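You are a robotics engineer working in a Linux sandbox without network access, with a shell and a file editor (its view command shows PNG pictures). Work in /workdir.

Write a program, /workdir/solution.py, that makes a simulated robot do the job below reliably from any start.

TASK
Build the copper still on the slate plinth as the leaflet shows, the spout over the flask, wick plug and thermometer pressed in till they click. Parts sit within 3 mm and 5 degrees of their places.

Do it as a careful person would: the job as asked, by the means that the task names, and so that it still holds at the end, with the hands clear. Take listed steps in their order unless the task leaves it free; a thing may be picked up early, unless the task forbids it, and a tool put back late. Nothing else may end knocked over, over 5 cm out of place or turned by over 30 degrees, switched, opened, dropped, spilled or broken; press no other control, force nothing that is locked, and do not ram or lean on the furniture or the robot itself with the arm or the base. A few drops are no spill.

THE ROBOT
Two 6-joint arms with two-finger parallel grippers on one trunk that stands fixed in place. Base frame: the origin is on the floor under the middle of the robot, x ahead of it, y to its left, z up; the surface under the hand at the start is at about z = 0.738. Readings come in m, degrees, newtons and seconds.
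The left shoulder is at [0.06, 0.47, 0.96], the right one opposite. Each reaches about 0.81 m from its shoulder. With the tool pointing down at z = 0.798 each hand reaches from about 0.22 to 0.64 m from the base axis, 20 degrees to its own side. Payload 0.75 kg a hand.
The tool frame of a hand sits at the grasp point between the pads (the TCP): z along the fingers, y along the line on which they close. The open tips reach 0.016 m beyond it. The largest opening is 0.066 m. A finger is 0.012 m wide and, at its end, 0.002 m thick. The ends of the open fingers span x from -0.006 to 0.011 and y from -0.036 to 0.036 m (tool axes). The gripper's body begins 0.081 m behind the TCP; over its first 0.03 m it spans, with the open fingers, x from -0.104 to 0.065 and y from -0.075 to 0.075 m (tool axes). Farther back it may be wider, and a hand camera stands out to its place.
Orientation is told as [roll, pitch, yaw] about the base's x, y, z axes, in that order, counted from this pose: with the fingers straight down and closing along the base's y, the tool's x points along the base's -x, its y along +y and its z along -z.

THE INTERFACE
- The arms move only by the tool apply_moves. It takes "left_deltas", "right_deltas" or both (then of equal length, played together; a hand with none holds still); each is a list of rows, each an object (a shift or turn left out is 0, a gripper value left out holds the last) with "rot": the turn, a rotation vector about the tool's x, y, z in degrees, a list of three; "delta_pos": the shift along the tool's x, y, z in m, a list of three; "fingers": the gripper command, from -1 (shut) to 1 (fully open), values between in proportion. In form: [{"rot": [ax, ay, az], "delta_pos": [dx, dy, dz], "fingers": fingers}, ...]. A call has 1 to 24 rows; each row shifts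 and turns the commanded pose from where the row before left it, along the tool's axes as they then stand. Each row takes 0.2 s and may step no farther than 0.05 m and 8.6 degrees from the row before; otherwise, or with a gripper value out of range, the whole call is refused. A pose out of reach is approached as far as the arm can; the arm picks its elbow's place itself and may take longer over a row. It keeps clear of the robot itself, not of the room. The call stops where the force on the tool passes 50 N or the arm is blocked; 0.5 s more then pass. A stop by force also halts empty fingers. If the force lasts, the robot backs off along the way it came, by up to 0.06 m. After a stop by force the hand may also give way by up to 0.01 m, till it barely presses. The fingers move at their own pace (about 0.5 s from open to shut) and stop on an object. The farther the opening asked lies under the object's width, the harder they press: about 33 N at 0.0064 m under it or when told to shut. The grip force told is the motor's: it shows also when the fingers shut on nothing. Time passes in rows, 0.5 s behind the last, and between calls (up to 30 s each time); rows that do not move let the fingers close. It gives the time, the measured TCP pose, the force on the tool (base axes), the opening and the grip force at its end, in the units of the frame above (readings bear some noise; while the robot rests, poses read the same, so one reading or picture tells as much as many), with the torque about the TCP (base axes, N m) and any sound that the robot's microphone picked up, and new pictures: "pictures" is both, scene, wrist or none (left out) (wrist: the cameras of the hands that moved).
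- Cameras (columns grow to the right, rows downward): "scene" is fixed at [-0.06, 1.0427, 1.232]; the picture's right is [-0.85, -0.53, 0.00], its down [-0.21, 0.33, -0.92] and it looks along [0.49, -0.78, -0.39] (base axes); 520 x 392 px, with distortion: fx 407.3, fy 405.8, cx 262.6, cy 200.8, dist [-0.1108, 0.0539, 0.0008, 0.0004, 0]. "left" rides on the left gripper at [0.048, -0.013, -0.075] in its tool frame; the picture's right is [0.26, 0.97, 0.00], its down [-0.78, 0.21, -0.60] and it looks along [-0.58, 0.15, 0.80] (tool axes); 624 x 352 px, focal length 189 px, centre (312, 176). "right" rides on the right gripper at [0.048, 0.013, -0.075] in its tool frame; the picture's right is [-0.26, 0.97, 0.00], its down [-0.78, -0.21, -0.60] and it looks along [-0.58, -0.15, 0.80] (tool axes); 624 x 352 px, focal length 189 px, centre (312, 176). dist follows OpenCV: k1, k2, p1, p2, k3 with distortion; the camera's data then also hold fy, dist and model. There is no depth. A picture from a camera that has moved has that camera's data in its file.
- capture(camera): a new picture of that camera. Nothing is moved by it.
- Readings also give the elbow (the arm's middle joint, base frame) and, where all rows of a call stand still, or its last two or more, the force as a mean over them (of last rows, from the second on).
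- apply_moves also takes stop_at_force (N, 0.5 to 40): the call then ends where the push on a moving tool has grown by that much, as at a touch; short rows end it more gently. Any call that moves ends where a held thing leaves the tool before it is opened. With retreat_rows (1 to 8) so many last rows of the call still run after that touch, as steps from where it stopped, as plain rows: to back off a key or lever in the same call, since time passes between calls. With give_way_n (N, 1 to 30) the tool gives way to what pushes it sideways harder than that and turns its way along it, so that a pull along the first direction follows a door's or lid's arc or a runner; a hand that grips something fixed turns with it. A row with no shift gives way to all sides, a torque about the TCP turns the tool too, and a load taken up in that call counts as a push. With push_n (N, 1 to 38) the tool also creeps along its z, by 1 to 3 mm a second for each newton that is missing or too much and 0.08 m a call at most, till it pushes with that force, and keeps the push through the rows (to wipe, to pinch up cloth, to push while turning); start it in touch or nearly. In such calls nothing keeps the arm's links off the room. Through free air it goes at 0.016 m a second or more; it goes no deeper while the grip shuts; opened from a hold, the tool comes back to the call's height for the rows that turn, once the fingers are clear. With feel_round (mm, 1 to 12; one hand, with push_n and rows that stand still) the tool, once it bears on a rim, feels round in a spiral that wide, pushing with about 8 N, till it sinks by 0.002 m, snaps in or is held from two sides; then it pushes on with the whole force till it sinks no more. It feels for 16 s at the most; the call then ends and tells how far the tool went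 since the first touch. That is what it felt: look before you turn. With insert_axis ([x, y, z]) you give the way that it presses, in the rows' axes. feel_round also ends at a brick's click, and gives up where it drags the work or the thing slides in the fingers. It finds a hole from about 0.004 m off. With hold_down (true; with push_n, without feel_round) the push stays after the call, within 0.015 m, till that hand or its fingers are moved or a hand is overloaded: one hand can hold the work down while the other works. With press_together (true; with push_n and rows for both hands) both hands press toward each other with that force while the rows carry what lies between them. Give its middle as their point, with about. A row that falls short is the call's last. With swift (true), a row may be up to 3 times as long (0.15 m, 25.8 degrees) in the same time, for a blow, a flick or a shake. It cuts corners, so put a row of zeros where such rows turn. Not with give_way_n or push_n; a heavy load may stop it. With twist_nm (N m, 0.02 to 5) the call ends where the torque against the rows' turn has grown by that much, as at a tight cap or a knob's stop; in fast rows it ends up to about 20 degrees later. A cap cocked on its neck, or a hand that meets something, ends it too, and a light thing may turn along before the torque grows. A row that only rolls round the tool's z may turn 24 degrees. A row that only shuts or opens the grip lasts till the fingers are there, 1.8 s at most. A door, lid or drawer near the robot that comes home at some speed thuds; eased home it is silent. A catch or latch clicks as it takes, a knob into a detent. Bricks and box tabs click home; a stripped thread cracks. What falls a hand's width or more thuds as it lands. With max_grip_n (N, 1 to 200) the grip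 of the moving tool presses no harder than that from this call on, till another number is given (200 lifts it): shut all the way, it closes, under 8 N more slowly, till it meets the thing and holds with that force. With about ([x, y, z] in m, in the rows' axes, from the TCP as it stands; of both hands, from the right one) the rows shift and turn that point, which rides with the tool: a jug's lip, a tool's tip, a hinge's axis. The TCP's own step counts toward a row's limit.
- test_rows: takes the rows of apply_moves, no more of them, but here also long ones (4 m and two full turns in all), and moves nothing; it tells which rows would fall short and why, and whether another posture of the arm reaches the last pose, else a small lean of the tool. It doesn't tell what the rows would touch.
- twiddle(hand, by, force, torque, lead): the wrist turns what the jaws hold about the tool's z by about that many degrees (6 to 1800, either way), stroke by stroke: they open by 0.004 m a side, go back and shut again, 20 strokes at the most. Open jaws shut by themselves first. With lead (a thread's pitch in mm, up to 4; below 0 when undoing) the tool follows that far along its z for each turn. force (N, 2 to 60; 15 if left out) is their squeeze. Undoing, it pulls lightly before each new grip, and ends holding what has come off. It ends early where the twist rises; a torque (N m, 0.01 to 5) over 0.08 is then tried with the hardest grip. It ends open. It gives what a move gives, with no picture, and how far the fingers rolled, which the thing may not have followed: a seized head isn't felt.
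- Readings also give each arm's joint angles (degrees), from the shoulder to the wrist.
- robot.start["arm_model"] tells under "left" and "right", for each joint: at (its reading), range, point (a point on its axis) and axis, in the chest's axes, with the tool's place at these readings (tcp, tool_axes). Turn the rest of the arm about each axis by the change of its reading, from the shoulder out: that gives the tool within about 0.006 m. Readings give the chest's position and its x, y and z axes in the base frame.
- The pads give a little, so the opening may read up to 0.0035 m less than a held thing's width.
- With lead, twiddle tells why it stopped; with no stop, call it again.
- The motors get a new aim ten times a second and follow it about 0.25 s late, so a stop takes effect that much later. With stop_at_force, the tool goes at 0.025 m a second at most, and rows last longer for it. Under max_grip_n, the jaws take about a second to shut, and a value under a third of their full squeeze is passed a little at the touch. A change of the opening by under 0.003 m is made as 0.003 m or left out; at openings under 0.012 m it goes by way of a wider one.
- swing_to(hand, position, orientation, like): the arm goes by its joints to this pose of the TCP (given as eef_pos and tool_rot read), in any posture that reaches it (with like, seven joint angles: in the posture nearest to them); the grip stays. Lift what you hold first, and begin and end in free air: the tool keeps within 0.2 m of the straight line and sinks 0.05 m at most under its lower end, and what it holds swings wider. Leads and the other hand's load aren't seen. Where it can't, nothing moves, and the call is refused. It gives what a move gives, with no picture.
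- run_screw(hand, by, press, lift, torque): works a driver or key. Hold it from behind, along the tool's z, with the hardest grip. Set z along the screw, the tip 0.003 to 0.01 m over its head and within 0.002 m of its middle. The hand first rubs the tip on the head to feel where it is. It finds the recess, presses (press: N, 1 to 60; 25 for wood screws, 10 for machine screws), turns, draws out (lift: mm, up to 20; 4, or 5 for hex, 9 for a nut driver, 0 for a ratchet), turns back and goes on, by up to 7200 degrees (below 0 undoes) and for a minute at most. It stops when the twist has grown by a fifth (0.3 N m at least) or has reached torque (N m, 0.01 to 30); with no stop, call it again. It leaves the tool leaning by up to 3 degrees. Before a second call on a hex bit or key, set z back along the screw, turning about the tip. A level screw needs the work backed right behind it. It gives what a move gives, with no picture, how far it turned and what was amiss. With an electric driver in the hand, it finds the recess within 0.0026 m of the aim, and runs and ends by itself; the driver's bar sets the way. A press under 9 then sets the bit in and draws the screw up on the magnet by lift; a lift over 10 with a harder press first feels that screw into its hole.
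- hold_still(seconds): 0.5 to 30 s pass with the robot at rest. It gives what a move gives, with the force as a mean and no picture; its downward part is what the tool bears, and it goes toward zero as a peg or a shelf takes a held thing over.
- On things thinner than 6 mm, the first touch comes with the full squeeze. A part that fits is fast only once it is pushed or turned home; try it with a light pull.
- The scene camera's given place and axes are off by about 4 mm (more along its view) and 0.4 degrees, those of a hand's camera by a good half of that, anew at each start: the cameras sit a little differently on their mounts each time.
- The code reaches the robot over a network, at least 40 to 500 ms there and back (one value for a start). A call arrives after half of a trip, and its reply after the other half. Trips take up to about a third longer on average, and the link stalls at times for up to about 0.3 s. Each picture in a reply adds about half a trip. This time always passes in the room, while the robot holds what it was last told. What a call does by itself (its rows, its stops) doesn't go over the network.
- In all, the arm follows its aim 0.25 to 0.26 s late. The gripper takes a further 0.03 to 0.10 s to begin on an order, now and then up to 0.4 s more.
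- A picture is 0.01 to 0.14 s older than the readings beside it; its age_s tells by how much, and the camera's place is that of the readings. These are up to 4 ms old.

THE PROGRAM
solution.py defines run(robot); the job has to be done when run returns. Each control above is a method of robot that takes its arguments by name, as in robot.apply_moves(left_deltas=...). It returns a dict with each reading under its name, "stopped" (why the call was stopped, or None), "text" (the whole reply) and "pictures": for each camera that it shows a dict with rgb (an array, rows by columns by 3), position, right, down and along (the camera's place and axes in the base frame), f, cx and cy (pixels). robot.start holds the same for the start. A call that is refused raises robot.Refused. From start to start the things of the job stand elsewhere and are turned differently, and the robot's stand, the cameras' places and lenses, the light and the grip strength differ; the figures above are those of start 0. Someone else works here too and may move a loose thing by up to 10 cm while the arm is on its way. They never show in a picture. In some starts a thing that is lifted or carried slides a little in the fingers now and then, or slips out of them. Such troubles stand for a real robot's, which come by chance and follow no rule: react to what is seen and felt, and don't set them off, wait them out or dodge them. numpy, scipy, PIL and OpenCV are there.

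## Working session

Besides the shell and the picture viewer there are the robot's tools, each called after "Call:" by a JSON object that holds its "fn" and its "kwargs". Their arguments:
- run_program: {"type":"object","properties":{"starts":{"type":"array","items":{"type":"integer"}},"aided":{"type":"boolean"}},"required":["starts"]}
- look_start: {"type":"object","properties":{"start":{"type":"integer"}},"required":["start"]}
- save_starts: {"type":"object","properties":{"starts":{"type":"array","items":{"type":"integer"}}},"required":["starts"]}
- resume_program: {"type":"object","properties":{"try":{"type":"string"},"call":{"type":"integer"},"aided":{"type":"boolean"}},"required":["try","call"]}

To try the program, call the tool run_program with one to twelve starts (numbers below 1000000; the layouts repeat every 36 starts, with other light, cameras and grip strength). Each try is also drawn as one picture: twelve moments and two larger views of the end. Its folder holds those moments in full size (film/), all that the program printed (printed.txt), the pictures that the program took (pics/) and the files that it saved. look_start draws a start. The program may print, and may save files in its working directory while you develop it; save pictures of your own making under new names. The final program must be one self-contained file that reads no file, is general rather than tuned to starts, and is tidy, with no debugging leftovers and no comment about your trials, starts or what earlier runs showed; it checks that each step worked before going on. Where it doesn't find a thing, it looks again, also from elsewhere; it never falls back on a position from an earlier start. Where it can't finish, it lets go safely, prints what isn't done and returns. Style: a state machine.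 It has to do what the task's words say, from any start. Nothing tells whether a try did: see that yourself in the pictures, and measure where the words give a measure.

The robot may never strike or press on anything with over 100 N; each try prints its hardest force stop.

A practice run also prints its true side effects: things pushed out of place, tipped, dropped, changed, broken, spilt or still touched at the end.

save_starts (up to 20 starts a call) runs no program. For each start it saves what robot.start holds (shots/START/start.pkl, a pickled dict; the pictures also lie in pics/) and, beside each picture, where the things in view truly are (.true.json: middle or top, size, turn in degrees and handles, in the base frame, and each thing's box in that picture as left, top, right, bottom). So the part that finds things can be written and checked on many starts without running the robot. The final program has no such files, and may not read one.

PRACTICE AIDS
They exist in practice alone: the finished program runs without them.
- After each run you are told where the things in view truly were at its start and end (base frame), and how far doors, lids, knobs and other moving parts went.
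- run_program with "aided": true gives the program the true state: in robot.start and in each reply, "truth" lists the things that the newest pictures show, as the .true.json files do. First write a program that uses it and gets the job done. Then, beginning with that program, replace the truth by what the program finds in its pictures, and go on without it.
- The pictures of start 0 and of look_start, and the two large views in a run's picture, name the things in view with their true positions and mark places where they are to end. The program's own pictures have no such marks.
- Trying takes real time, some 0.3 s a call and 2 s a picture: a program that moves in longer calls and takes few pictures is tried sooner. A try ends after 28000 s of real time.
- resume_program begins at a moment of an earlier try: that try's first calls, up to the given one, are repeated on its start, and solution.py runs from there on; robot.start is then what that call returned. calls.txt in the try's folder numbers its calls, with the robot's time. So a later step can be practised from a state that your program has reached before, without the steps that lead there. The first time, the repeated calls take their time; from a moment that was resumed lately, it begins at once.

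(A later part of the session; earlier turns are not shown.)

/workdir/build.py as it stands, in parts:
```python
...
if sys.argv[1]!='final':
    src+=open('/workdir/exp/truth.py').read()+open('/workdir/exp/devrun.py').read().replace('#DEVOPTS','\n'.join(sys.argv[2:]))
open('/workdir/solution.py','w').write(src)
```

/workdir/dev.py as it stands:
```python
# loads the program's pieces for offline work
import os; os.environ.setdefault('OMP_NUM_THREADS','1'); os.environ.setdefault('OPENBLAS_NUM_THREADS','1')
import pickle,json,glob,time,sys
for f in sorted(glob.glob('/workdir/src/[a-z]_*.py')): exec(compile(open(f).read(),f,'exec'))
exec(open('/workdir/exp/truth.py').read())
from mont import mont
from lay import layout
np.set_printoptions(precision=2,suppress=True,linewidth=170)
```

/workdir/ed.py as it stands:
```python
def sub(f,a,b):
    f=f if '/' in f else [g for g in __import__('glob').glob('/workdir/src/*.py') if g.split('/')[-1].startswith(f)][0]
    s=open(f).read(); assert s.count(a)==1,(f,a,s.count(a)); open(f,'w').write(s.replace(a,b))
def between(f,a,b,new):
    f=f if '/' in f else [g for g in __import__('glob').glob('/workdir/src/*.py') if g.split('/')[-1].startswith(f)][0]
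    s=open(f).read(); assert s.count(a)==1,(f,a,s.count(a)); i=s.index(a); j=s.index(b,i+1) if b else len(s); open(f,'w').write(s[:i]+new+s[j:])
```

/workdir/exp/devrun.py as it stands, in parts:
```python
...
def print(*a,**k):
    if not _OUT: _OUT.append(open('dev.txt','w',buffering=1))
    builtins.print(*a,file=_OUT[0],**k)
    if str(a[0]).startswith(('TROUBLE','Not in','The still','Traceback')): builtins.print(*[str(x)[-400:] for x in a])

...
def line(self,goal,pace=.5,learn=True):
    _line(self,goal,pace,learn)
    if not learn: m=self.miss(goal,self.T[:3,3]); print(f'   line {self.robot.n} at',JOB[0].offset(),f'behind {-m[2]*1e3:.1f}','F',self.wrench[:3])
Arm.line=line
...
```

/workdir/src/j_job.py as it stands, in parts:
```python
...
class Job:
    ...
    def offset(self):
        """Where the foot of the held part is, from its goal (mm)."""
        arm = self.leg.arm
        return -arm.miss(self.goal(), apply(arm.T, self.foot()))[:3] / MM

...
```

Call:
{"fn": "run_program", "kwargs": {"starts": [48,38,64,57,46], "aided": true}}

```text
start 48: the program ran to its end; ended at 1342 s after 854 calls; force stops 0; side effects: none; picture: runs/021_start48/film.png
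truly, at the start (base frame, m): slate plinth middle [0.426, -0.014, 0.757], turned -94.0 degrees; brass burner middle [0.293, 0.211, 0.757], turned 116.0 degrees; black stove ring middle [0.447, 0.237, 0.772], turned -105.0 degrees; copper boiler middle [0.506, 0.358, 0.783], turned -59.0 degrees; brass sieve middle [0.611, -0.042, 0.761], turned 169.0 degrees; copper column middle [0.566, 0.178, 0.768], turned -150.0 degrees; onion dome middle [0.284, 0.053, 0.775], turned 48.0 degrees; wooden pillar middle [0.272, -0.179, 0.784], turned 162.0 degrees; copper cooler middle [0.39, -0.425, 0.785], turned -13.0 degrees; cooling coil middle [0.589, -0.134, 0.79], turned -170.0 degrees; receiving flask middle [0.285, -0.062, 0.774], turned -77.0 degrees; swan neck pipe middle [0.583, -0.332, 0.796], turned -85.0 degrees; wick plug middle [0.312, -0.31, 0.753], turned 95.0 degrees; round thermometer middle [0.391, -0.333, 0.757], turned 132.0 degrees
truly, at the end (base frame, m): slate plinth middle [0.426, -0.014, 0.757], turned -94.0 degrees; brass burner middle [0.432, 0.071, 0.777], turned 115.0 degrees; black stove ring middle [0.433, 0.071, 0.792], turned -121.0 degrees; copper boiler middle [0.434, 0.071, 0.853], turned -92.0 degrees; copper column middle [0.434, 0.071, 0.908], turned -167.0 degrees; onion dome middle [0.435, 0.072, 0.955], turned 60.0 degrees; wooden pillar middle [0.424, -0.049, 0.804], turned 157.0 degrees; copper cooler middle [0.422, -0.071, 0.878], turned -95.0 degrees; cooling coil middle [0.424, -0.048, 0.895], turned -154.0 degrees; receiving flask middle [0.417, -0.121, 0.794], turned -95.0 degrees; swan neck pipe middle [0.429, 0.012, 0.974], turned -95.0 degrees; round thermometer middle [0.435, 0.071, 1.016], turned 96.0 degrees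; knurled spindle middle [0.39, 0.519, 0.794], turned -87.0 degrees; black hand wheel middle [0.305, 0.521, 0.759], turned -87.0 degrees; brass spacer middle [0.386, 0.594, 0.774], turned -87.0 degrees; peg board middle [0.341, 0.591, 0.769], turned -87.0 degrees
TROUBLE 60 approach the burner is not where it was
The still is built.

start 38: the program ran to its end; ended at 131 s after 73 calls; force stops 0; side effects: still plinth is still touched; picture: runs/021_start38/film.png
truly, at the start (base frame, m): slate plinth middle [0.611, -0.056, 0.759], turned 18.0 degrees; brass burner middle [0.63, 0.17, 0.76], turned -3.0 degrees; black stove ring middle [0.631, 0.336, 0.775], turned 23.0 degrees; copper boiler middle [0.517, 0.28, 0.786], turned -97.0 degrees; brass sieve middle [0.576, 0.085, 0.763], turned 72.0 degrees; copper column middle [0.33, -0.013, 0.771], turned -100.0 degrees; onion dome middle [0.493, 0.391, 0.778], turned 76.0 degrees; wooden pillar middle [0.408, -0.313, 0.787], turned -103.0 degrees; copper cooler middle [0.414, -0.441, 0.787], turned 111.0 degrees; cooling coil middle [0.39, -0.126, 0.793], turned -71.0 degrees; receiving flask middle [0.63, -0.326, 0.777], turned -122.0 degrees; swan neck pipe middle [0.551, -0.289, 0.799], turned -87.0 degrees; wick plug middle [0.7, -0.325, 0.755], turned -97.0 degrees; round thermometer middle [0.434, -0.234, 0.759], turned -137.0 degrees; pipe holder middle [0.526, -0.291, 0.779], turned -87.0 degrees
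truly, at the end (base frame, m): slate plinth middle [0.597, -0.077, 0.759], turned 4.0 degrees; brass burner middle [0.63, 0.17, 0.76], turned -3.0 degrees; black stove ring middle [0.631, 0.336, 0.775], turned 23.0 degrees; copper boiler middle [0.517, 0.28, 0.786], turned -97.0 degrees; brass sieve middle [0.576, 0.085, 0.763], turned 72.0 degrees; copper column middle [0.33, -0.013, 0.771], turned -100.0 degrees; onion dome middle [0.493, 0.391, 0.778], turned 76.0 degrees; wooden pillar middle [0.408, -0.313, 0.787], turned -103.0 degrees; copper cooler middle [0.414, -0.441, 0.787], turned 111.0 degrees; cooling coil middle [0.39, -0.126, 0.793], turned -71.0 degrees; receiving flask middle [0.63, -0.326, 0.777], turned -122.0 degrees; swan neck pipe middle [0.551, -0.289, 0.799], turned -87.0 degrees; wick plug middle [0.7, -0.325, 0.755], turned -97.0 degrees; round thermometer middle [0.434, -0.234, 0.759], turned -137.0 degrees; pipe holder middle [0.526, -0.291, 0.779], turned -87.0 degrees; knurled spindle middle [0.461, 0.509, 0.796], turned -86.0 degrees
(self.goal(), apply(arm.T, self.foot()))[:3] / MM
                     ~~~~~~~~~^^
  File "solution.py", line 2186, in goal
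    return shifted(self.target() @ self.spin @ inv(self.part.local), np.r_[aside, gap] * MM)
                   ~~~~~~~~~~~~~~^~~~~~~~~~~
ValueError: matmul: Input operand 1 does not have enough dimensions (has 0, gufunc core with signature (n?,k),(k,m?)->(n?,m?) requires 1)

start 64: the program ran to its end; ended at 151 s after 77 calls; force stops 0; side effects: still plinth is still touched; picture: runs/021_start64/film.png
truly, at the start (base frame, m): slate plinth middle [0.647, -0.176, 0.761], turned 142.0 degrees; brass burner middle [0.422, -0.199, 0.761], turned 125.0 degrees; black stove ring middle [0.436, -0.056, 0.776], turned -7.0 degrees; copper boiler middle [0.495, 0.079, 0.787], turned -149.0 degrees; brass sieve middle [0.347, -0.016, 0.765], turned 53.0 degrees; copper column middle [0.403, 0.204, 0.772], turned -99.0 degrees; onion dome middle [0.613, 0.051, 0.779], turned 2.0 degrees; wooden pillar middle [0.378, -0.499, 0.788], turned 74.0 degrees; copper cooler middle [0.309, -0.398, 0.789], turned -178.0 degrees; cooling coil middle [0.349, -0.175, 0.794], turned -96.0 degrees; receiving flask middle [0.457, -0.402, 0.778], turned -21.0 degrees; swan neck pipe middle [0.645, -0.434, 0.8], turned -95.0 degrees; wick plug middle [0.289, -0.245, 0.757], turned -134.0 degrees; round thermometer middle [0.437, -0.311, 0.761], turned -107.0 degrees
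truly, at the end (base frame, m): slate plinth middle [0.627, -0.167, 0.761], turned 121.0 degrees; brass burner middle [0.422, -0.199, 0.761], turned 125.0 degrees; black stove ring middle [0.436, -0.056, 0.776], turned -7.0 degrees; copper boiler middle [0.495, 0.079, 0.787], turned -149.0 degrees; brass sieve middle [0.347, -0.016, 0.765], turned 53.0 degrees; copper column middle [0.403, 0.204, 0.772], turned -99.0 degrees; onion dome middle [0.613, 0.051, 0.779], turned 2.0 degrees; wooden pillar middle [0.378, -0.499, 0.788], turned 74.0 degrees; copper cooler middle [0.309, -0.398, 0.789], turned -178.0 degrees; cooling coil middle [0.349, -0.175, 0.794], turned -96.0 degrees; receiving flask middle [0.457, -0.402, 0.778], turned -21.0 degrees; swan neck pipe middle [0.645, -0.434, 0.8], turned -95.0 degrees; wick plug middle [0.289, -0.245, 0.757], turned -134.0 degrees; round thermometer middle [0.437, -0.311, 0.761], turned -107.0 degrees; black thumb nut middle [0.4, 0.479, 0.764], turned -93.0 degrees; black thumb nut middle [0.403, 0.544, 0.764], turned -93.0 degrees
(self.goal(), apply(arm.T, self.foot()))[:3] / MM
                     ~~~~~~~~~^^
  File "solution.py", line 2186, in goal
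    return shifted(self.target() @ self.spin @ inv(self.part.local), np.r_[aside, gap] * MM)
                   ~~~~~~~~~~~~~~^~~~~~~~~~~
ValueError: matmul: Input operand 1 does not have enough dimensions (has 0, gufunc core with signature (n?,k),(k,m?)->(n?,m?) requires 1)

start 57: the program ran to its end; ended at 143 s after 76 calls; force stops 0; side effects: still plinth is still touched; picture: runs/021_start57/film.png
truly, at the start (base frame, m): slate plinth middle [0.632, -0.08, 0.754], turned -157.0 degrees; brass burner middle [0.276, 0.138, 0.755], turned -159.0 degrees; black stove ring middle [0.364, 0.069, 0.77], turned 76.0 degrees; copper boiler middle [0.516, 0.304, 0.781], turned 16.0 degrees; brass sieve middle [0.389, 0.286, 0.758], turned -45.0 degrees; copper column middle [0.304, -0.131, 0.766], turned -170.0 degrees; onion dome middle [0.296, 0.318, 0.773], turned 106.0 degrees; wooden pillar middle [0.282, -0.262, 0.782], turned -172.0 degrees; copper cooler middle [0.307, -0.487, 0.782], turned -119.0 degrees; cooling coil middle [0.368, -0.275, 0.788], turned -27.0 degrees; receiving flask middle [0.68, -0.398, 0.772], turned 36.0 degrees; swan neck pipe middle [0.506, -0.432, 0.794], turned -101.0 degrees; wick plug middle [0.422, -0.054, 0.75], turned 160.0 degrees; round thermometer middle [0.356, -0.39, 0.754], turned -57.0 degrees; knurled spindle middle [0.414, 0.417, 0.791], turned -92.0 degrees; black hand wheel middle [0.329, 0.427, 0.757], turned -92.0 degrees
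truly, at the end (base frame, m): slate plinth middle [0.602, -0.101, 0.754], turned 180.0 degrees; brass burner middle [0.276, 0.138, 0.755], turned -159.0 degrees; black stove ring middle [0.364, 0.069, 0.77], turned 76.0 degrees; copper boiler middle [0.516, 0.304, 0.781], turned 16.0 degrees; brass sieve middle [0.389, 0.286, 0.758], turned -45.0 degrees; copper column middle [0.304, -0.131, 0.766], turned -170.0 degrees; onion dome middle [0.296, 0.318, 0.773], turned 106.0 degrees; wooden pillar middle [0.282, -0.262, 0.782], turned -172.0 degrees; copper cooler middle [0.307, -0.487, 0.782], turned -119.0 degrees; cooling coil middle [0.368, -0.275, 0.788], turned -27.0 degrees; receiving flask middle [0.68, -0.398, 0.772], turned 36.0 degrees; swan neck pipe middle [0.506, -0.432, 0.794], turned -101.0 degrees; wick plug middle [0.422, -0.054, 0.75], turned 160.0 degrees; round thermometer middle [0.356, -0.39, 0.754], turned -57.0 degrees; knurled spindle middle [0.414, 0.417, 0.791], turned -92.0 degrees; pipe holder middle [0.481, -0.428, 0.774], turned -101.0 degrees
(self.goal(), apply(arm.T, self.foot()))[:3] / MM
                     ~~~~~~~~~^^
  File "solution.py", line 2186, in goal
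    return shifted(self.target() @ self.spin @ inv(self.part.local), np.r_[aside, gap] * MM)
                   ~~~~~~~~~~~~~~^~~~~~~~~~~
ValueError: matmul: Input operand 1 does not have enough dimensions (has 0, gufunc core with signature (n?,k),(k,m?)->(n?,m?) requires 1)

start 46: the program ran to its end; ended at 1106 s after 854 calls; force stops 0; side effects: none; picture: runs/021_start46/film.png
truly, at the start (base frame, m): slate plinth middle [0.461, 0.116, 0.759], turned -178.0 degrees; brass burner middle [0.275, 0.292, 0.759], turned 98.0 degrees; black stove ring middle [0.257, 0.482, 0.774], turned -137.0 degrees; copper boiler middle [0.43, 0.45, 0.785], turned -89.0 degrees; brass sieve middle [0.43, 0.359, 0.763], turned 179.0 degrees; copper column middle [0.414, 0.263, 0.77], turned 107.0 degrees; onion dome middle [0.238, 0.381, 0.777], turned -64.0 degrees; wooden pillar middle [0.223, 0.159, 0.786], turned -28.0 degrees; copper cooler middle [0.39, -0.117, 0.787], turned 9.0 degrees; cooling coil middle [0.554, -0.013, 0.792], turned 4.0 degrees; receiving flask middle [0.379, -0.266, 0.776], turned 154.0 degrees; swan neck pipe middle [0.624, -0.167, 0.798], turned -70.0 degrees; wick plug middle [0.289, -0.064, 0.755], turned 32.0 degrees; round thermometer middle [0.488, -0.022, 0.759], turned 63.0 degrees; knurled spindle middle [0.335, 0.62, 0.796], turned -85.0 degrees; leaflet middle [0.637, 0.507, 0.878], turned -83.0 degrees
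truly, at the end (base frame, m): slate plinth middle [0.461, 0.116, 0.759], turned -178.0 degrees; brass burner middle [0.546, 0.12, 0.779], turned -176.0 degrees; black stove ring middle [0.547, 0.119, 0.794], turned 103.0 degrees; copper boiler middle [0.546, 0.119, 0.855], turned -122.0 degrees; copper column middle [0.547, 0.119, 0.91], turned -138.0 degrees; onion dome middle [0.547, 0.119, 0.957], turned 26.0 degrees; wooden pillar middle [0.427, 0.115, 0.806], turned -9.0 degrees; copper cooler middle [0.405, 0.113, 0.881], turned -177.0 degrees; cooling coil middle [0.428, 0.114, 0.898], turned -4.0 degrees; receiving flask middle [0.354, 0.112, 0.796], turned 117.0 degrees; swan neck pipe middle [0.488, 0.117, 0.976], turned -178.0 degrees; round thermometer middle [0.548, 0.119, 1.018], turned 85.0 degrees; knurled spindle middle [0.335, 0.62, 0.796], turned -85.0 degrees; black hand wheel middle [0.25, 0.62, 0.761], turned -85.0 degrees; brass spacer middle [0.329, 0.695, 0.776], turned -85.0 degrees; black thumb nut middle [0.243, 0.698, 0.762], turned -85.0 degrees
truly, parts that move: light switch rocker turns from -7 (shut) to 7 (open) degrees: 7 at the start, 7 to 7 on the way, 7 at the end
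The still is built.
```

```bash
cd /workdir && cat > /tmp/e.py <<'EOF'
from ed import *
sub('/workdir/exp/devrun.py',"at',JOB[0].offset(),f'behind","at',JOB[0].offset() if self.load else np.r_[m[:3]*1e3,np.degrees(m[3:])],f'behind")
EOF
PYTHONPATH=. python /tmp/e.py; for s in 38 64 57; do grep -A9 "^tow" runs/021_start$s/dev.txt | head -5 | cut -c1-220; python - <<EOF
import pickle
L=pickle.load(open('runs/021_start$s/log.pkl','rb'))
for n,name,k,r in L[-3:]: print(n,len(k.get('right_deltas',[])),r['right_eef_pos'],r['right_tool_rot'],r['right_ft_force'],r['right_moment'],r['right_grip_width'])
EOF
done; grep "true seat" runs/021_start48/dev.txt | cut -c1-150;  grep "true seat" runs/021_start46/dev.txt | cut -c1-150; grep -A60 "^align thermometer" runs/021_start48/dev.txt | cut -c1-200
```

```text
tow plinth call 62 t=115 real=162
   look 64 r 0.1s plin(0.55,754,1) tilt 0.0/[0]
   settle 1x [-0.3 -0.1  0.7] [0.1 0.1 0.2]
   sink 69 True -80.3,-26.0,27.8(F-1.7) -80.4,-26.1,25.2(o0.07 F-2.0) -80.6,-27.2,22.9(o0.06 F4.0) -80.5,-27.1,22.7(o0.31 F5.6) -80.4,-27.2,22.6(o0.71 F10.5)
Traceback (most recent call last):
71 1 [0.5323, -0.0855, 0.7825] [0.1, -10.3, 43.1] [2.1, 1.9, 1.7] [0.09, 0.04, -0.04] 0.0524
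72 24 [0.5136, -0.0876, 0.7829] [-1.5, -10.6, 24.6] [4.8, 2.8, -1.9] [0.44, 0.13, 0.62] 0.052
73 3 [0.5113, -0.0876, 0.783] [-1.7, -10.5, 21.8] [6.5, 3.1, -1.2] [0.55, 0.2, 0.73] 0.052
tow plinth call 62 t=124 real=155
   look 64 r 0.1s plin(0.49,894,3) tilt 0.0/[0]
   settle 5x [-0.4 -0.3  0. ] [0.2 0.3 0.2]
   sink 73 True -83.3,68.3,28.6(F-0.0) -84.7,67.5,23.8(o-0.19 F-0.3) -84.0,67.7,23.5(o0.12 F2.3) -84.4,67.5,23.1(o0.37 F1.9) -84.2,67.5,23.0(o0.57 F4.8)
Traceback (most recent call last):
75 1 [0.5608, -0.1091, 0.7857] [-0.4, -23.5, 51.2] [-0.4, 1.0, 0.0] [0.08, -0.12, 0.02] 0.0502
76 24 [0.5648, -0.0893, 0.7861] [-1.3, -23.3, 38.0] [-5.8, -7.4, 4.0] [0.09, -0.07, 0.29] 0.0502
77 14 [0.567, -0.0739, 0.7862] [-0.5, -23.7, 24.5] [-7.6, -8.6, 3.1] [0.16, 0.02, -0.09] 0.0498
tow plinth call 61 t=120 real=164
   look 63 r 0.1s plin(0.46,984,1) tilt 0.0/[0]
   settle 4x [ 0.1  0.1 -1.5] [ 0.3 -0.1 -0.1]
   sink 72 True -98.6,-43.2,30.0(F-1.9) -100.5,-44.9,23.5(o-0.35 F-0.0) -100.3,-44.6,23.4(o0.06 F3.6) -100.3,-44.7,23.3(o0.33 F5.5) -99.4,-44.2,23.5(o0.43 F7.6) -99.4,-44.2,23.5(o0.69 F11.7)
Traceback (most recent call last):
74 1 [0.5353, -0.1268, 0.7762] [-0.7, -9.3, 38.9] [-2.9, -1.4, 0.2] [-0.02, -0.26, -0.01] 0.0498
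75 24 [0.5074, -0.111, 0.7765] [-1.6, -9.8, 21.6] [6.6, 4.3, 0.1] [0.43, 0.29, 0.14] 0.0498
76 10 [0.4957, -0.1069, 0.7765] [-1.9, -10.1, 14.9] [6.3, 5.2, 0.4] [-0.02, 0.18, 0.16] 0.0498
   true seat [-84.1  -0.9  19.5] model [-85.   0.  20.] vs plinth [ 0.9 -0.9 -0.5] est [-0.3 -0.2  0. ]
   true seat [107.4  -1.5  19.5] model [107.8   0.   20. ] vs plinth [-0.4 -1.5 -0.5] est [0.3 0.  0.2]
   true seat [35.1 -0.6 19.5] model [35.  0. 20.] vs plinth [ 0.1 -0.6 -0.5] est [ 0.1 -0.5  0.3]
   true seat [ 179.5 -129.8  -10. ] model [ 0.  0. 20.] vs plinth [ 180.3 -130.7  -30.5] est [ 164.  -120.2  -32.4]
   true seat [ 0.  0. 24.] model [ 0.  0. 20.] vs plinth [-0.2  0.1  3.5] est [-1.3  0.3  1.9]
   true seat [ 0.  0. 20.] model [ 0.  0. 20.] vs plinth [-0.2  0.1 -0.5] est [-1.2  0.1  2. ]
   true seat [-84.2   0.1  19.5] model [-85.   0.  20.] vs plinth [ 0.8  0.1 -0.5] est [-0.3  0.2  0. ]
   true seat [-0.9 -1.1 50. ] model [ 0.  0. 50.] vs plinth [-0.2  0.1 -0.5] est [-0.9  0.2  0.1]
   true seat [ 1.   0.1 60.5] model [ 0.  0. 60.] vs plinth [ 0.7  1.1 -0. ] est [-0.4  1.1  1. ]
   true seat [ 0.1 -1.  70. ] model [ 0.  0. 70.] vs plinth [-0.3  1.1 -0.5] est [-0.9  0.5  1.1]
   true seat [ 0.  0. 40.] model [ 0.  0. 40.] vs plinth [ 0.6  2.1 -0.5] est [-0.5  0.6  1.8]
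   true seat [ 0.5  1.  74.5] model [ 0.   0.  74.2] vs plinth [ 0.6  1.4 -0.2] est [-0.2  0.9  0.8]
   true seat [-0.6 -0.  10.5] model [ 0.   0.  10.5] vs plinth [ 0.1  0.4 -0.2] est [-0.1  0.4  0.3]
   true seat [-0.3  0.2 10. ] model [ 0.  0. 10.] vs plinth [-0.6  2.2 -0.5] est [-0.8  1.1  1.5]
   true seat [ 0.2  0.8 69.5] model [ 0.   0.  69.5] vs plinth [-0.4  3.  -0.5] est [-0.7  1.5  1.5]
   true seat [-86.1  -1.   19.5] model [-85.   0.  20.] vs plinth [-1.1 -1.  -0.5] est [-0.7 -0.1  0.1]
   true seat [107.1   0.3  19.5] model [107.8   0.   20. ] vs plinth [-0.7  0.3 -0.5] est [-0.  -0.7  0.3]
   true seat [35.  -0.2 19.5] model [35.  0. 20.] vs plinth [ 0.  -0.2 -0.5] est [ 0.2 -0.1  0.2]
   true seat [170.7 139.1 -10. ] model [ 0.  0. 20.] vs plinth [169.6 138.1 -30.5] est [157.  126.1 -31.3]
   true seat [ 0.  0. 25.] model [ 0.  0. 20.] vs plinth [-0.1 -1.   4.5] est [-0.9  1.   2.3]
   true seat [-0.1 -2.  22. ] model [ 0.  0. 20.] vs plinth [-0.2 -3.   1.5] est [-0.7  0.7  2.3]
   true seat [-86.1   0.   19.5] model [-85.   0.  20.] vs plinth [-1.1  0.  -0.5] est [-0.2  1.  -0.1]
   true seat [ 0.  0. 50.] model [ 0.  0. 50.] vs plinth [-0.1 -1.  -0.5] est [ 0.1 -0.2  0.4]
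   true seat [ 0.   1.  60.5] model [ 0.  0. 60.] vs plinth [-1.1  0.   0. ] est [-0.5 -0.2  0.9]
   true seat [ 0.  0. 70.] model [ 0.  0. 70.] vs plinth [-1.1  0.  -0.5] est [-0.4  0.5  1.4]
   true seat [-1.  0. 40.] model [ 0.  0. 40.] vs plinth [-1.1 -1.  -0.5] est [-0.6 -0.1  1.9]
   true seat [-0.5 -1.2 74.5] model [ 0.   0.  74.2] vs plinth [-1.5 -1.3 -0.2] est [-1.1 -1.   0.9]
   true seat [-1.5  0.2 11.5] model [ 0.   0.  10.5] vs plinth [-2.9  0.9  0.8] est [-1.9 -0.3  1. ]
   true seat [ -47.5  232.5 -173. ] model [ 0.  0. 10.] vs plinth [ -48.6  231.5 -183.5] est [ -50.4  233.5 -176.8]
   true seat [-0.5 -0.1 10. ] model [ 0.  0. 10.] vs plinth [-1.5 -0.1 -0.5] est [-1.  -0.5  1.6]
   true seat [-0.5  0.1 69.5] model [ 0.   0.  69.5] vs plinth [-2.1  0.  -0.5] est [-0.9  0.3  2.1]
align thermometer call 819 t=1285 real=1175
   travel l 1 -> [-19.  38.  72. -78.  94. -92.] off [-0.8 -0.2  0.5  1.   0.  -0.6]
   look 822 l 0.2s pipe(0.53,172,4) ther(0.53,52,9) | err vs pipe [-0.3 -0.3  1.2] tilt 1.0/[2]
   settle 3x [-0.2  0.2 -2.5] [ 0.2 -0.  -0.1]
   look 827 r 0.1s pipe(0.49,137,0) ther(0.71,64,4) | err vs pipe [-0.3 -0.   0.1] tilt 0.4/[0]
   look 828 l 0.2s pipe(0.52,184,1) ther(0.66,53,1) | err vs pipe [-0.2 -0.2  0.4] tilt 0.3/[0]
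insert thermometer call 828 t=1299 real=1206
   look 831 r 0.2s pipe(0.46,143,1) ther(0.75,64,3) | err vs pipe [-0.3 -1.   1. ] tilt 0.4/[0]
   look 832 l 0.2s pipe(0.51,172,2) ther(0.56,50,1) | err vs pipe [-0.3 -1.   1. ] tilt 0.3/[0]
   settle 2x [ 0.1 -0.1 -1.1] [-0.4  0.  -0.5]
   sink 839 True -0.3,-0.1,17.6(F0.3) -0.4,-0.4,12.4(o-0.14 F-1.3) 0.1,0.0,12.2(o0.10 F-0.5) 0.6,-0.1,11.5(o0.31 F1.8) 1.1,1.1,10.4(o0.23 F2.3) 1.1,1.5,10.0(o0.48 F4.2)
press thermometer call 839 t=1315 real=1242
   push 840 at [1.4 1.4 8.7] F 10.9 11.4
   push 841 at [0.9 1.1 5.9] F 8.8 7.9
   push 842 at [0.9 1.1 5.7] F 13.9 13.8
   push 843 at [1.  1.2 5. ] F 16.6 16.7
   push 844 at [0.8 1.  4.8] F 16.9 16.4
   push 845 at [0.7 0.6 4.4] F 19.0 18.1
   push 846 at [0.8 1.1 3.7] F 25.4 25.8
  SOUND 847 ['heard: snap']
   push 847 at [ 1.2  1.1 -0.1] F 27.9 27.3
release thermometer call 847 t=1324 real=1275
check thermometer call 850 t=1330 real=1284
   look 851 r 0.2s pipe(0.53,128,1) ther(0.48,77,3) | err vs pipe [0.1 0.  0. ] tilt 0.3/[0]
   look 852 l 0.2s pipe(0.53,125,2) ther(0.64,88,1) | err vs pipe [-0.1  0.   0.2] tilt 0.2/[0]
   true seat [ 0.2  0.8 69.5] model [ 0.   0.  69.5] vs plinth [-0.4  3.  -0.5] est [-0.7  1.5  1.5]
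choose thermometer call 852 t=1330 real=1287
finish  call 852 t=1330 real=1287
   travel l 1 -> [  1. -45. 125.  -1.  70.   1.] off [ 1.3 -0.2 -0.1 -1.3  0.1  1. ]
   travel r 1 -> [ -3. -46. 125.   3.  70.  -3.] off [-3.4 -1.2 -0.3  2.6  0.2 -2.7]
The still is built.
```

```bash
cd /workdir && for r in 021_start46 019_start11; do for p in cooler coil; do sed -n "/^lower $p /,/^choose/p" runs/$r/dev.txt | grep -v "^check\|^choose\|^release" | cut -c1-230; done; done
```

```text
lower cooler call 608 t=778 real=783
   settle 1x [0.  0.  0.5] [ 0.7 -0.5 -0.1]
   sink 611 True 0.4,0.5,2.0(F-1.2) 1.4,1.0,0.5(o0.23 F2.0) 1.9,1.6,0.4(o0.51 F5.7)
   look 615 r 0.1s cool(0.75,316,1) | err vs pill [ 0.7 -0.2 -0.4] tilt 0.1/[0]
   look 616 l 0.1s cool(0.53,268,2) pill(0.53,141,2) | err vs pill [ 0.7 -0.1 -0.2] tilt 0.0/[0]
   true seat [-0.5 -1.2 74.5] model [ 0.   0.  74.2] vs plinth [-1.5 -1.3 -0.2] est [-1.1 -1.   0.9]
lower coil call 660 t=842 real=843
   line 661 at [-0.6 -0.2 59.3] behind 0.4 F [ 3.2 -4.9 -0.6]
   line 662 at [-0.5 -0.1 50.4] behind 0.1 F [ 0.4 -0.3  1.4]
   line 663 at [ 0.1 -0.8 41.7] behind 0.4 F [ 0.7 -0.9  1.6]
   line 664 at [ 0.2 -0.9 33.6] behind 0.8 F [ 0.7 -0.8  1.3]
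   line 665 at [-0.1 -0.2 24.7] behind 0.2 F [-0.7 -0.3  1. ]
   line 666 at [ 0.   0.2 15.1] behind -0.7 F [ 0.4 -1.1  1.9]
   line 667 at [-0.2  0.6  5.2] behind -0.9 F [-0.3 -0.7  0.9]
   settle 3x [-0.7 -0.2 -0.4] [ 0.2  0.3 -0.3]
   sink 675 True 0.8,-1.2,5.6(F-1.2) 1.8,-1.7,5.2(o0.15 F0.6) 0.8,-1.5,2.5(o0.13 F0.8) 1.4,-0.7,0.5(o0.14 F2.1) 1.1,-1.4,-0.4(o0.28 F3.4) 1.2,-1.5,-0.3(o0.52 F4.9)
   look 679 l 0.2s coil(0.5,198,2) cool(0.63,184,3) | err vs cool [-0.4 -0.1 -1. ] tilt 0.3/[0]
   look 680 r 0.1s cool(0.6,248,8) coil(0.38,61,1) | err vs cool [-0.6  0.  -0.8] tilt 0.2/[0]
   true seat [-1.5  0.2 11.5] model [ 0.   0.  10.5] vs plinth [-2.9  0.9  0.8] est [-1.9 -0.3  1. ]
lower cooler call 764 t=1182 real=1696
   settle 2x [ 0.2  0.1 -1.3] [ 0.6 -0.5 -0.2]
   sink 771 True 0.3,0.6,3.8(F-3.1) 0.4,0.6,1.7(o0.01 F-0.4) -0.2,-0.3,1.0(o0.05 F-0.5) 1.0,1.3,0.9(o0.27 F3.2) 1.3,1.3,0.7(o0.44 F5.8) 1.3,1.3,0.6(o0.69 F7.1)
   look 775 r 0.2s cool(0.66,307,1) | err vs pill [ 0.1  0.3 -0.2] tilt 0.2/[0]
   look 776 l 0.2s cool(0.68,192,1) pill(0.65,155,4) | err vs pill [ 0.1  0.5 -0.2] tilt 0.1/[0]
   true seat [-0.9  0.2 74.5] model [ 0.   0.  74.2] vs plinth [-1.7  0.1 -0.2] est [-1.1  0.5  0.8]
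lower coil call 816 t=1260 real=1780
   line 817 at [-0.6 -0.6 59.4] behind -0.1 F [ 6.4  5.6 -0.2]
   line 818 at [ 1.1 -1.6 49.7] behind -0.6 F [0.4 0.6 0. ]
   line 819 at [ 0.3 -1.5 40.9] behind 0.2 F [3.7 3.1 1.2]
   line 820 at [-0.6 -1.4 28.1] behind -3.8 F [1.2 0.6 1.1]
   line 821 at [ 0.9 -1.6 17.6] behind -1.5 F [2.9 2.4 0. ]
   line 822 at [ 0.2 -1.   5.1] behind -3.5 F [1.3 0.2 0.8]
   settle 3x [ 0.1  0.1 -0.3] [-0.2 -0.1  0.2]
   sink 831 True 0.5,-0.2,5.4(F-2.9) 0.6,-1.1,2.5(o-0.08 F-0.7) 0.5,-1.6,0.4(o-0.22 F0.2) 0.7,-1.6,0.3(o0.14 F3.2) 0.7,-1.5,0.3(o0.39 F5.1) 2.2,-0.4,0.1(o0.26 F7.5) 3.6,-0.3,0.1(o0.53 F13.3)
   look 835 r 0.2s cool(0.53,314,5) coil(0.36,291,6) | err vs cool [-0.   0.5 -0.9] tilt 0.5/[0]
   look 836 l 0.1s cool(0.58,204,1) coil(0.52,78,3) | err vs cool [-0.1  0.3 -0.7] tilt 0.5/[0]
   true seat [-0.6  1.5 11.5] model [ 0.   0.  10.5] vs plinth [-2.3  1.5  0.8] est [-2.   1.3  1.3]
```

```bash
cd /workdir && sed -n "/^insert wick /,/^approach stove/p" runs/021_start46/dev.txt | grep -v "^check\|^choose\|^release" | cut -c1-200; python - <<'EOF'
import pickle
L=pickle.load(open('runs/021_start46/log.pkl','rb')); last=None
for n,name,k,r in L:
    t={x['name']:x for x in r.get('truth') or []}
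    if 'wick plug' in t and n>190:
        w=t['wick plug']; s=(w['centre'],w['tilt'],t.get('brass burner',{}).get('centre'))
        if s!=last and name=='capture': print(n,s)
        last=s
EOF
```

```text
insert wick call 262 t=368 real=402
   look 265 l 0.1s burn(0.55,213,4) wick(0.53,75,1) | err vs burn [ 0.7 -0.6 -1.4] tilt 0.1/[1]
   look 266 r 0.1s burn(0.54,114,1) | err vs burn [ 0.7 -0.6 -1.3] tilt 0.1/[1]
   settle 4x [ 0.4 -0.2  1.3] [-0.7  0.2 -0. ]
   sink 274 True 0.6,-0.2,10.7(F-0.8) 0.6,0.2,9.4(o0.15 F1.0) -0.4,-0.0,7.0(o0.17 F2.0) -0.4,-0.3,6.2(o0.32 F2.9) -0.4,-0.2,5.5(o0.51 F5.1)
press wick call 274 t=379 real=416
   push 275 at [-0.4 -0.2  5.1] F 7.2 7.3
   push 276 at [-0.6 -0.   4.4] F 10.6 10.6
   push 277 at [-0.3 -0.3  3.7] F 13.3 13.1
   look 281 l 0.1s burn(0.56,167,1) wick(0.63,112,21) | err vs burn [ 0.2 -1.9 -4. ] tilt 0.2/[1]
   look 282 r 0.1s burn(0.59,92,1) wick(0.36,58,13) | err vs burn [ 0.2 -0.9 -3.4] tilt 0.2/[1]
   true seat [ 0.  0. 25.] model [ 0.  0. 20.] vs plinth [-0.1 -1.   4.5] est [-0.9  1.   2.3]
push_home wick call 282 t=386 real=424
   travel r 1 -> [ -2. -46. 125.   2.  70.  -2.] off [-1.9 -0.6 -0.1  1.8 -0.1 -1.8]
   travel l 2 -> [-34.  58.  38. -11.  78.  56.] off [-0.1  1.4 -2.3 -0.7  1.5  0.4]
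   look 286 l 0.1s burn(0.56,207,3) wick(0.65,120,1) | err vs burn [ 0.2 -0.9 -3.3] tilt 0.2/[1]
   settle 4x [-0.4  0.4 -0.2] [-0.2  0.3  0.1]
   settle 2x [-0.7 -0.3 -1.3] [-0.4  0.4 -0.1]
   sink 298 True 0.9,-4.2,4.7(F1.3) 1.3,-4.5,3.5(o0.48 F9.3) 0.6,-4.3,3.9(o0.51 F1.0) 0.5,-5.5,3.2(o0.83 F4.7)
   push 299 at [-0.   0.  -0.1] F 10.0 9.5
   push 300 at [-0.1 -0.1 -0.2] F 10.7 11.4
   push 301 at [-0.1 -0.1 -0.3] F 14.1 13.1
   push 302 at [-0.2  0.3 -0.8] F 15.4 15.1
  SOUND 303 ['heard: snap']
   push 303 at [ 0.   3.9 -3.1] F 17.1 17.1
   look 307 l 0.1s burn(0.57,194,4) wick(0.34,115,5) | err vs burn [ 0.2 -2.7 -0.3] tilt 0.2/[8]
   stray [-0.9  1.7 -1.5] 4.963522398600224
   true seat [-0.1 -2.  22. ] model [ 0.  0. 20.] vs plinth [-0.2 -3.   1.5] est [-0.7  0.7  2.3]
   look 308 l 0.1s burn(0.64,183,6) wick(0.62,114,0) | err vs burn [-0.7 -1.2 -2. ] tilt 4.8/[8]
approach stove call 308 t=416 real=449 left onto=plinth risk=0 cost=3.1 q=[ -7.   6. 144.  13.  43.  25.]
225 ([0.381, -0.01, 0.792], 89, [0.547, 0.12, 0.779])
252 ([0.379, -0.009, 0.781], 89, [0.547, 0.12, 0.779])
256 ([0.547, 0.117, 0.841], 1, [0.547, 0.12, 0.779])
261 ([0.546, 0.121, 0.814], 1, [0.547, 0.12, 0.779])
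```

```bash
cd /workdir && cat > tr.py <<'EOF'
import pickle,sys
L=pickle.load(open(f'runs/{sys.argv[1]}/log.pkl','rb')); last=None
for n,name,k,r in L:
    t={x['name']:x for x in r.get('truth') or []}
    w=[v for a,v in t.items() if sys.argv[2] in a]
    if w and int(sys.argv[3])<=n<=int(sys.argv[4]):
        w=w[0]; s=(w['centre'],w['tilt'])
        if s!=last: print(n,*[round(c*1e3) for c in s[0]],'t',s[1],end=' | ')
        last=s
print()
EOF
python tr.py 021_start46 wick 262 900; python tr.py 021_start48 wick 262 900; python tr.py 019_start11 wick 230 900;  python tr.py 019_start33 wick 230 900; cat ov.py
```

```text
262 546 121 814 t 1 | 263 548 121 814 t 0 | 264 549 121 812 t 1 | 267 547 119 811 t 1 | 268 547 121 810 t 1 | 269 547 119 811 t 1 | 270 547 120 810 t 1 | 271 547 120 809 t 1 | 272 546 120 806 t 1 | 274 546 120 805 t 1 | 276 546 120 804 t 1 | 277 546 120 803 t 1 | 296 547 120 803 t 1 | 297 546 120 803 t 1 | 298 546 119 803 t 6 | 299 546 119 803 t 5 | 300 546 119 803 t 6 | 302 546 120 802 t 4 | 303 546 122 799 t 8 | 304 546 122 800 t 8 | 409 546 122 800 t 7 | 512 546 121 800 t 7 | 670 546 121 800 t 6 | 844 546 121 800 t 5 | 
262 312 -310 753 t 90 | 265 310 -312 790 t 90 | 266 309 -312 790 t 90 | 267 303 -101 789 t 89 | 268 303 -100 789 t 89 | 269 305 -101 761 t 90 | 270 304 -98 758 t 90 | 271 305 -98 756 t 90 | 272 304 -100 753 t 90 | 273 303 -100 753 t 90 | 274 304 -99 753 t 90 | 277 302 -100 753 t 90 | 293 302 -99 753 t 90 | 294 302 -98 791 t 90 | 295 302 -98 792 t 90 | 296 404 26 931 t 1 | 297 432 70 832 t 1 | 298 432 71 832 t 2 | 302 431 72 816 t 1 | 303 431 69 814 t 1 | 306 431 71 811 t 1 | 307 430 71 807 t 1 | 310 432 71 808 t 1 | 311 432 72 808 t 1 | 312 431 71 804 t 1 | 313 432 71 803 t 1 | 314 432 71 802 t 1 | 316 432 71 801 t 1 | 318 432 71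 800 t 1 | 328 431 71 800 t 1 | 333 432 71 800 t 1 | 337 432 71 800 t 0 | 339 432 71 800 t 1 | 343 432 71 800 t 2 | 344 432 71 798 t 1 | 345 432 71 796 t 1 | 
230 348 -548 743 t 90 | 300 349 -547 743 t 90 | 301 348 -546 780 t 90 | 303 475 -39 901 t 1 | 304 481 -44 824 t 1 | 309 480 -45 805 t 0 | 310 480 -43 805 t 0 | 311 480 -43 804 t 0 | 313 481 -44 803 t 0 | 314 483 -46 802 t 1 | 317 484 -43 799 t 1 | 318 483 -44 799 t 1 | 319 481 -42 800 t 1 | 320 481 -41 801 t 2 | 321 480 -42 795 t 2 | 322 480 -43 795 t 2 | 324 481 -43 797 t 1 | 325 480 -42 799 t 1 | 326 480 -42 798 t 1 | 327 480 -43 796 t 1 | 328 479 -44 794 t 1 | 329 479 -44 793 t 1 | 330 479 -44 792 t 1 | 331 479 -44 791 t 1 | 350 480 -44 791 t 1 | 351 480 -43 791 t 1 | 352 480 -43 791 t 2 | 353 480 -41 791 t 7 | 355 480 -42 790 t 5 | 356 480 -44 787 t 4 | 397 480 -44 787 t 3 | 723 480 -44 787 t 2 | 
230 394 0 746 t 90 | 232 392 0 746 t 90 | 248 392 0 745 t 90 | 249 391 1 775 t 90 | 250 391 1 775 t 89 | 251 511 -15 909 t 1 | 252 518 -14 829 t 1 | 257 514 -16 809 t 1 | 258 512 -15 805 t 0 | 261 513 -16 805 t 1 | 262 513 -16 803 t 1 | 265 514 -16 803 t 0 | 266 513 -16 802 t 1 | 267 514 -17 803 t 0 | 268 513 -16 802 t 0 | 269 514 -15 802 t 0 | 270 514 -15 800 t 0 | 271 513 -15 798 t 0 | 272 513 -15 796 t 1 | 274 513 -15 795 t 1 | 276 513 -15 794 t 1 | 293 513 -15 794 t 0 | 294 512 -15 794 t 1 | 295 513 -15 794 t 0 | 298 513 -15 793 t 2 | 299 512 -15 793 t 4 | 300 512 -15 790 t 8 | 301 511 -16 790 t 7 | 491 511 -16 790 t 6 | 494 512 -16 790 t 6 | 537 512 -16 790 t 5 | 743 512 -16 790 t 4 | 854 512 -16 790 t 3 | 
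from dev import *
def pic(l): return dict(l['pic'],rgb=cv2.imdecode(l['pic']['rgb'],1))
def looks(run): return [pickle.load(open(f,'rb')) for f in sorted(glob.glob(sorted(glob.glob(f'/workdir/runs/{run}')+glob.glob(f'/workdir/runs/{run}_*'))[0]+'/looks/*.pkl'))]
def mkview(l):
    v=View(pic(l),l['camera']); c=cv2.imdecode(l['clear'],0)
    v.clear=np.minimum(cv2.distanceTransform(c,cv2.DIST_L2,3),99); v.ridges*= (v.clear>3)[...,None].astype(np.int16)
    return v
def bodies(l): return [Body(n,SHAPES[n],T) for n,T in l['bodies'].items()]
def crop(v,point,half=50,k=5,bs=(),gamma=.7,dots=True):
    uv=v.pixels(apply(inv(v.camera),point)); x,y=np.round(uv).astype(int)
    pad=cv2.copyMakeBorder(v.rgb,400,400,400,400,cv2.BORDER_CONSTANT)
    x=int(np.clip(x,-300,900)); y=int(np.clip(y,-300,650))
    im=pad[y+400-half:y+400+half,x+400-half:x+400+half]
    im=cv2.resize((255*(im[:,:,::-1]/255.)**gamma).astype(np.uint8),None,fx=k,fy=k,interpolation=cv2.INTER_CUBIC)
    if dots:
      for b in bs:
        e=Edges(v,b,[o for o in bs if o is not b]); s=e.support(v)
        for (a,c),q in zip((e.uv-[x-half,y-half]+.5)*k-.5,s): cv2.circle(im,(int(round(a)),int(round(c))),1 if k>3 else 0,(255,255,0) if q>.4 else (255,0,255),-1)
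    return im[::-1,::-1].copy()
def label(im,t):
    cv2.putText(im,str(t),(3,14),0,.5,(0,255,255)); return im
if __name__=='__main__':
    run,name,half,k=sys.argv[1],sys.argv[2],int(sys.argv[3]),int(sys.argv[4]); ns=[int(a) for a in sys.argv[5:] if a.isdigit()]
    L=looks(run); ims=[]
    for l in L:
        if l['n'] in ns:
            v=mkview(l); bs=bodies(l); p=[b for b in bs if b.name==name][0].middle
            if 'both' in sys.argv: ims.append(label(crop(v,p,half,k,bs,dots=False),l['n']))
            ims.append(label(crop(v,p,half,k,bs,dots='raw' not in sys.argv),l['n']))
    mont(ims,max(1,1600//(2*half*k)),'v/o.png')
```

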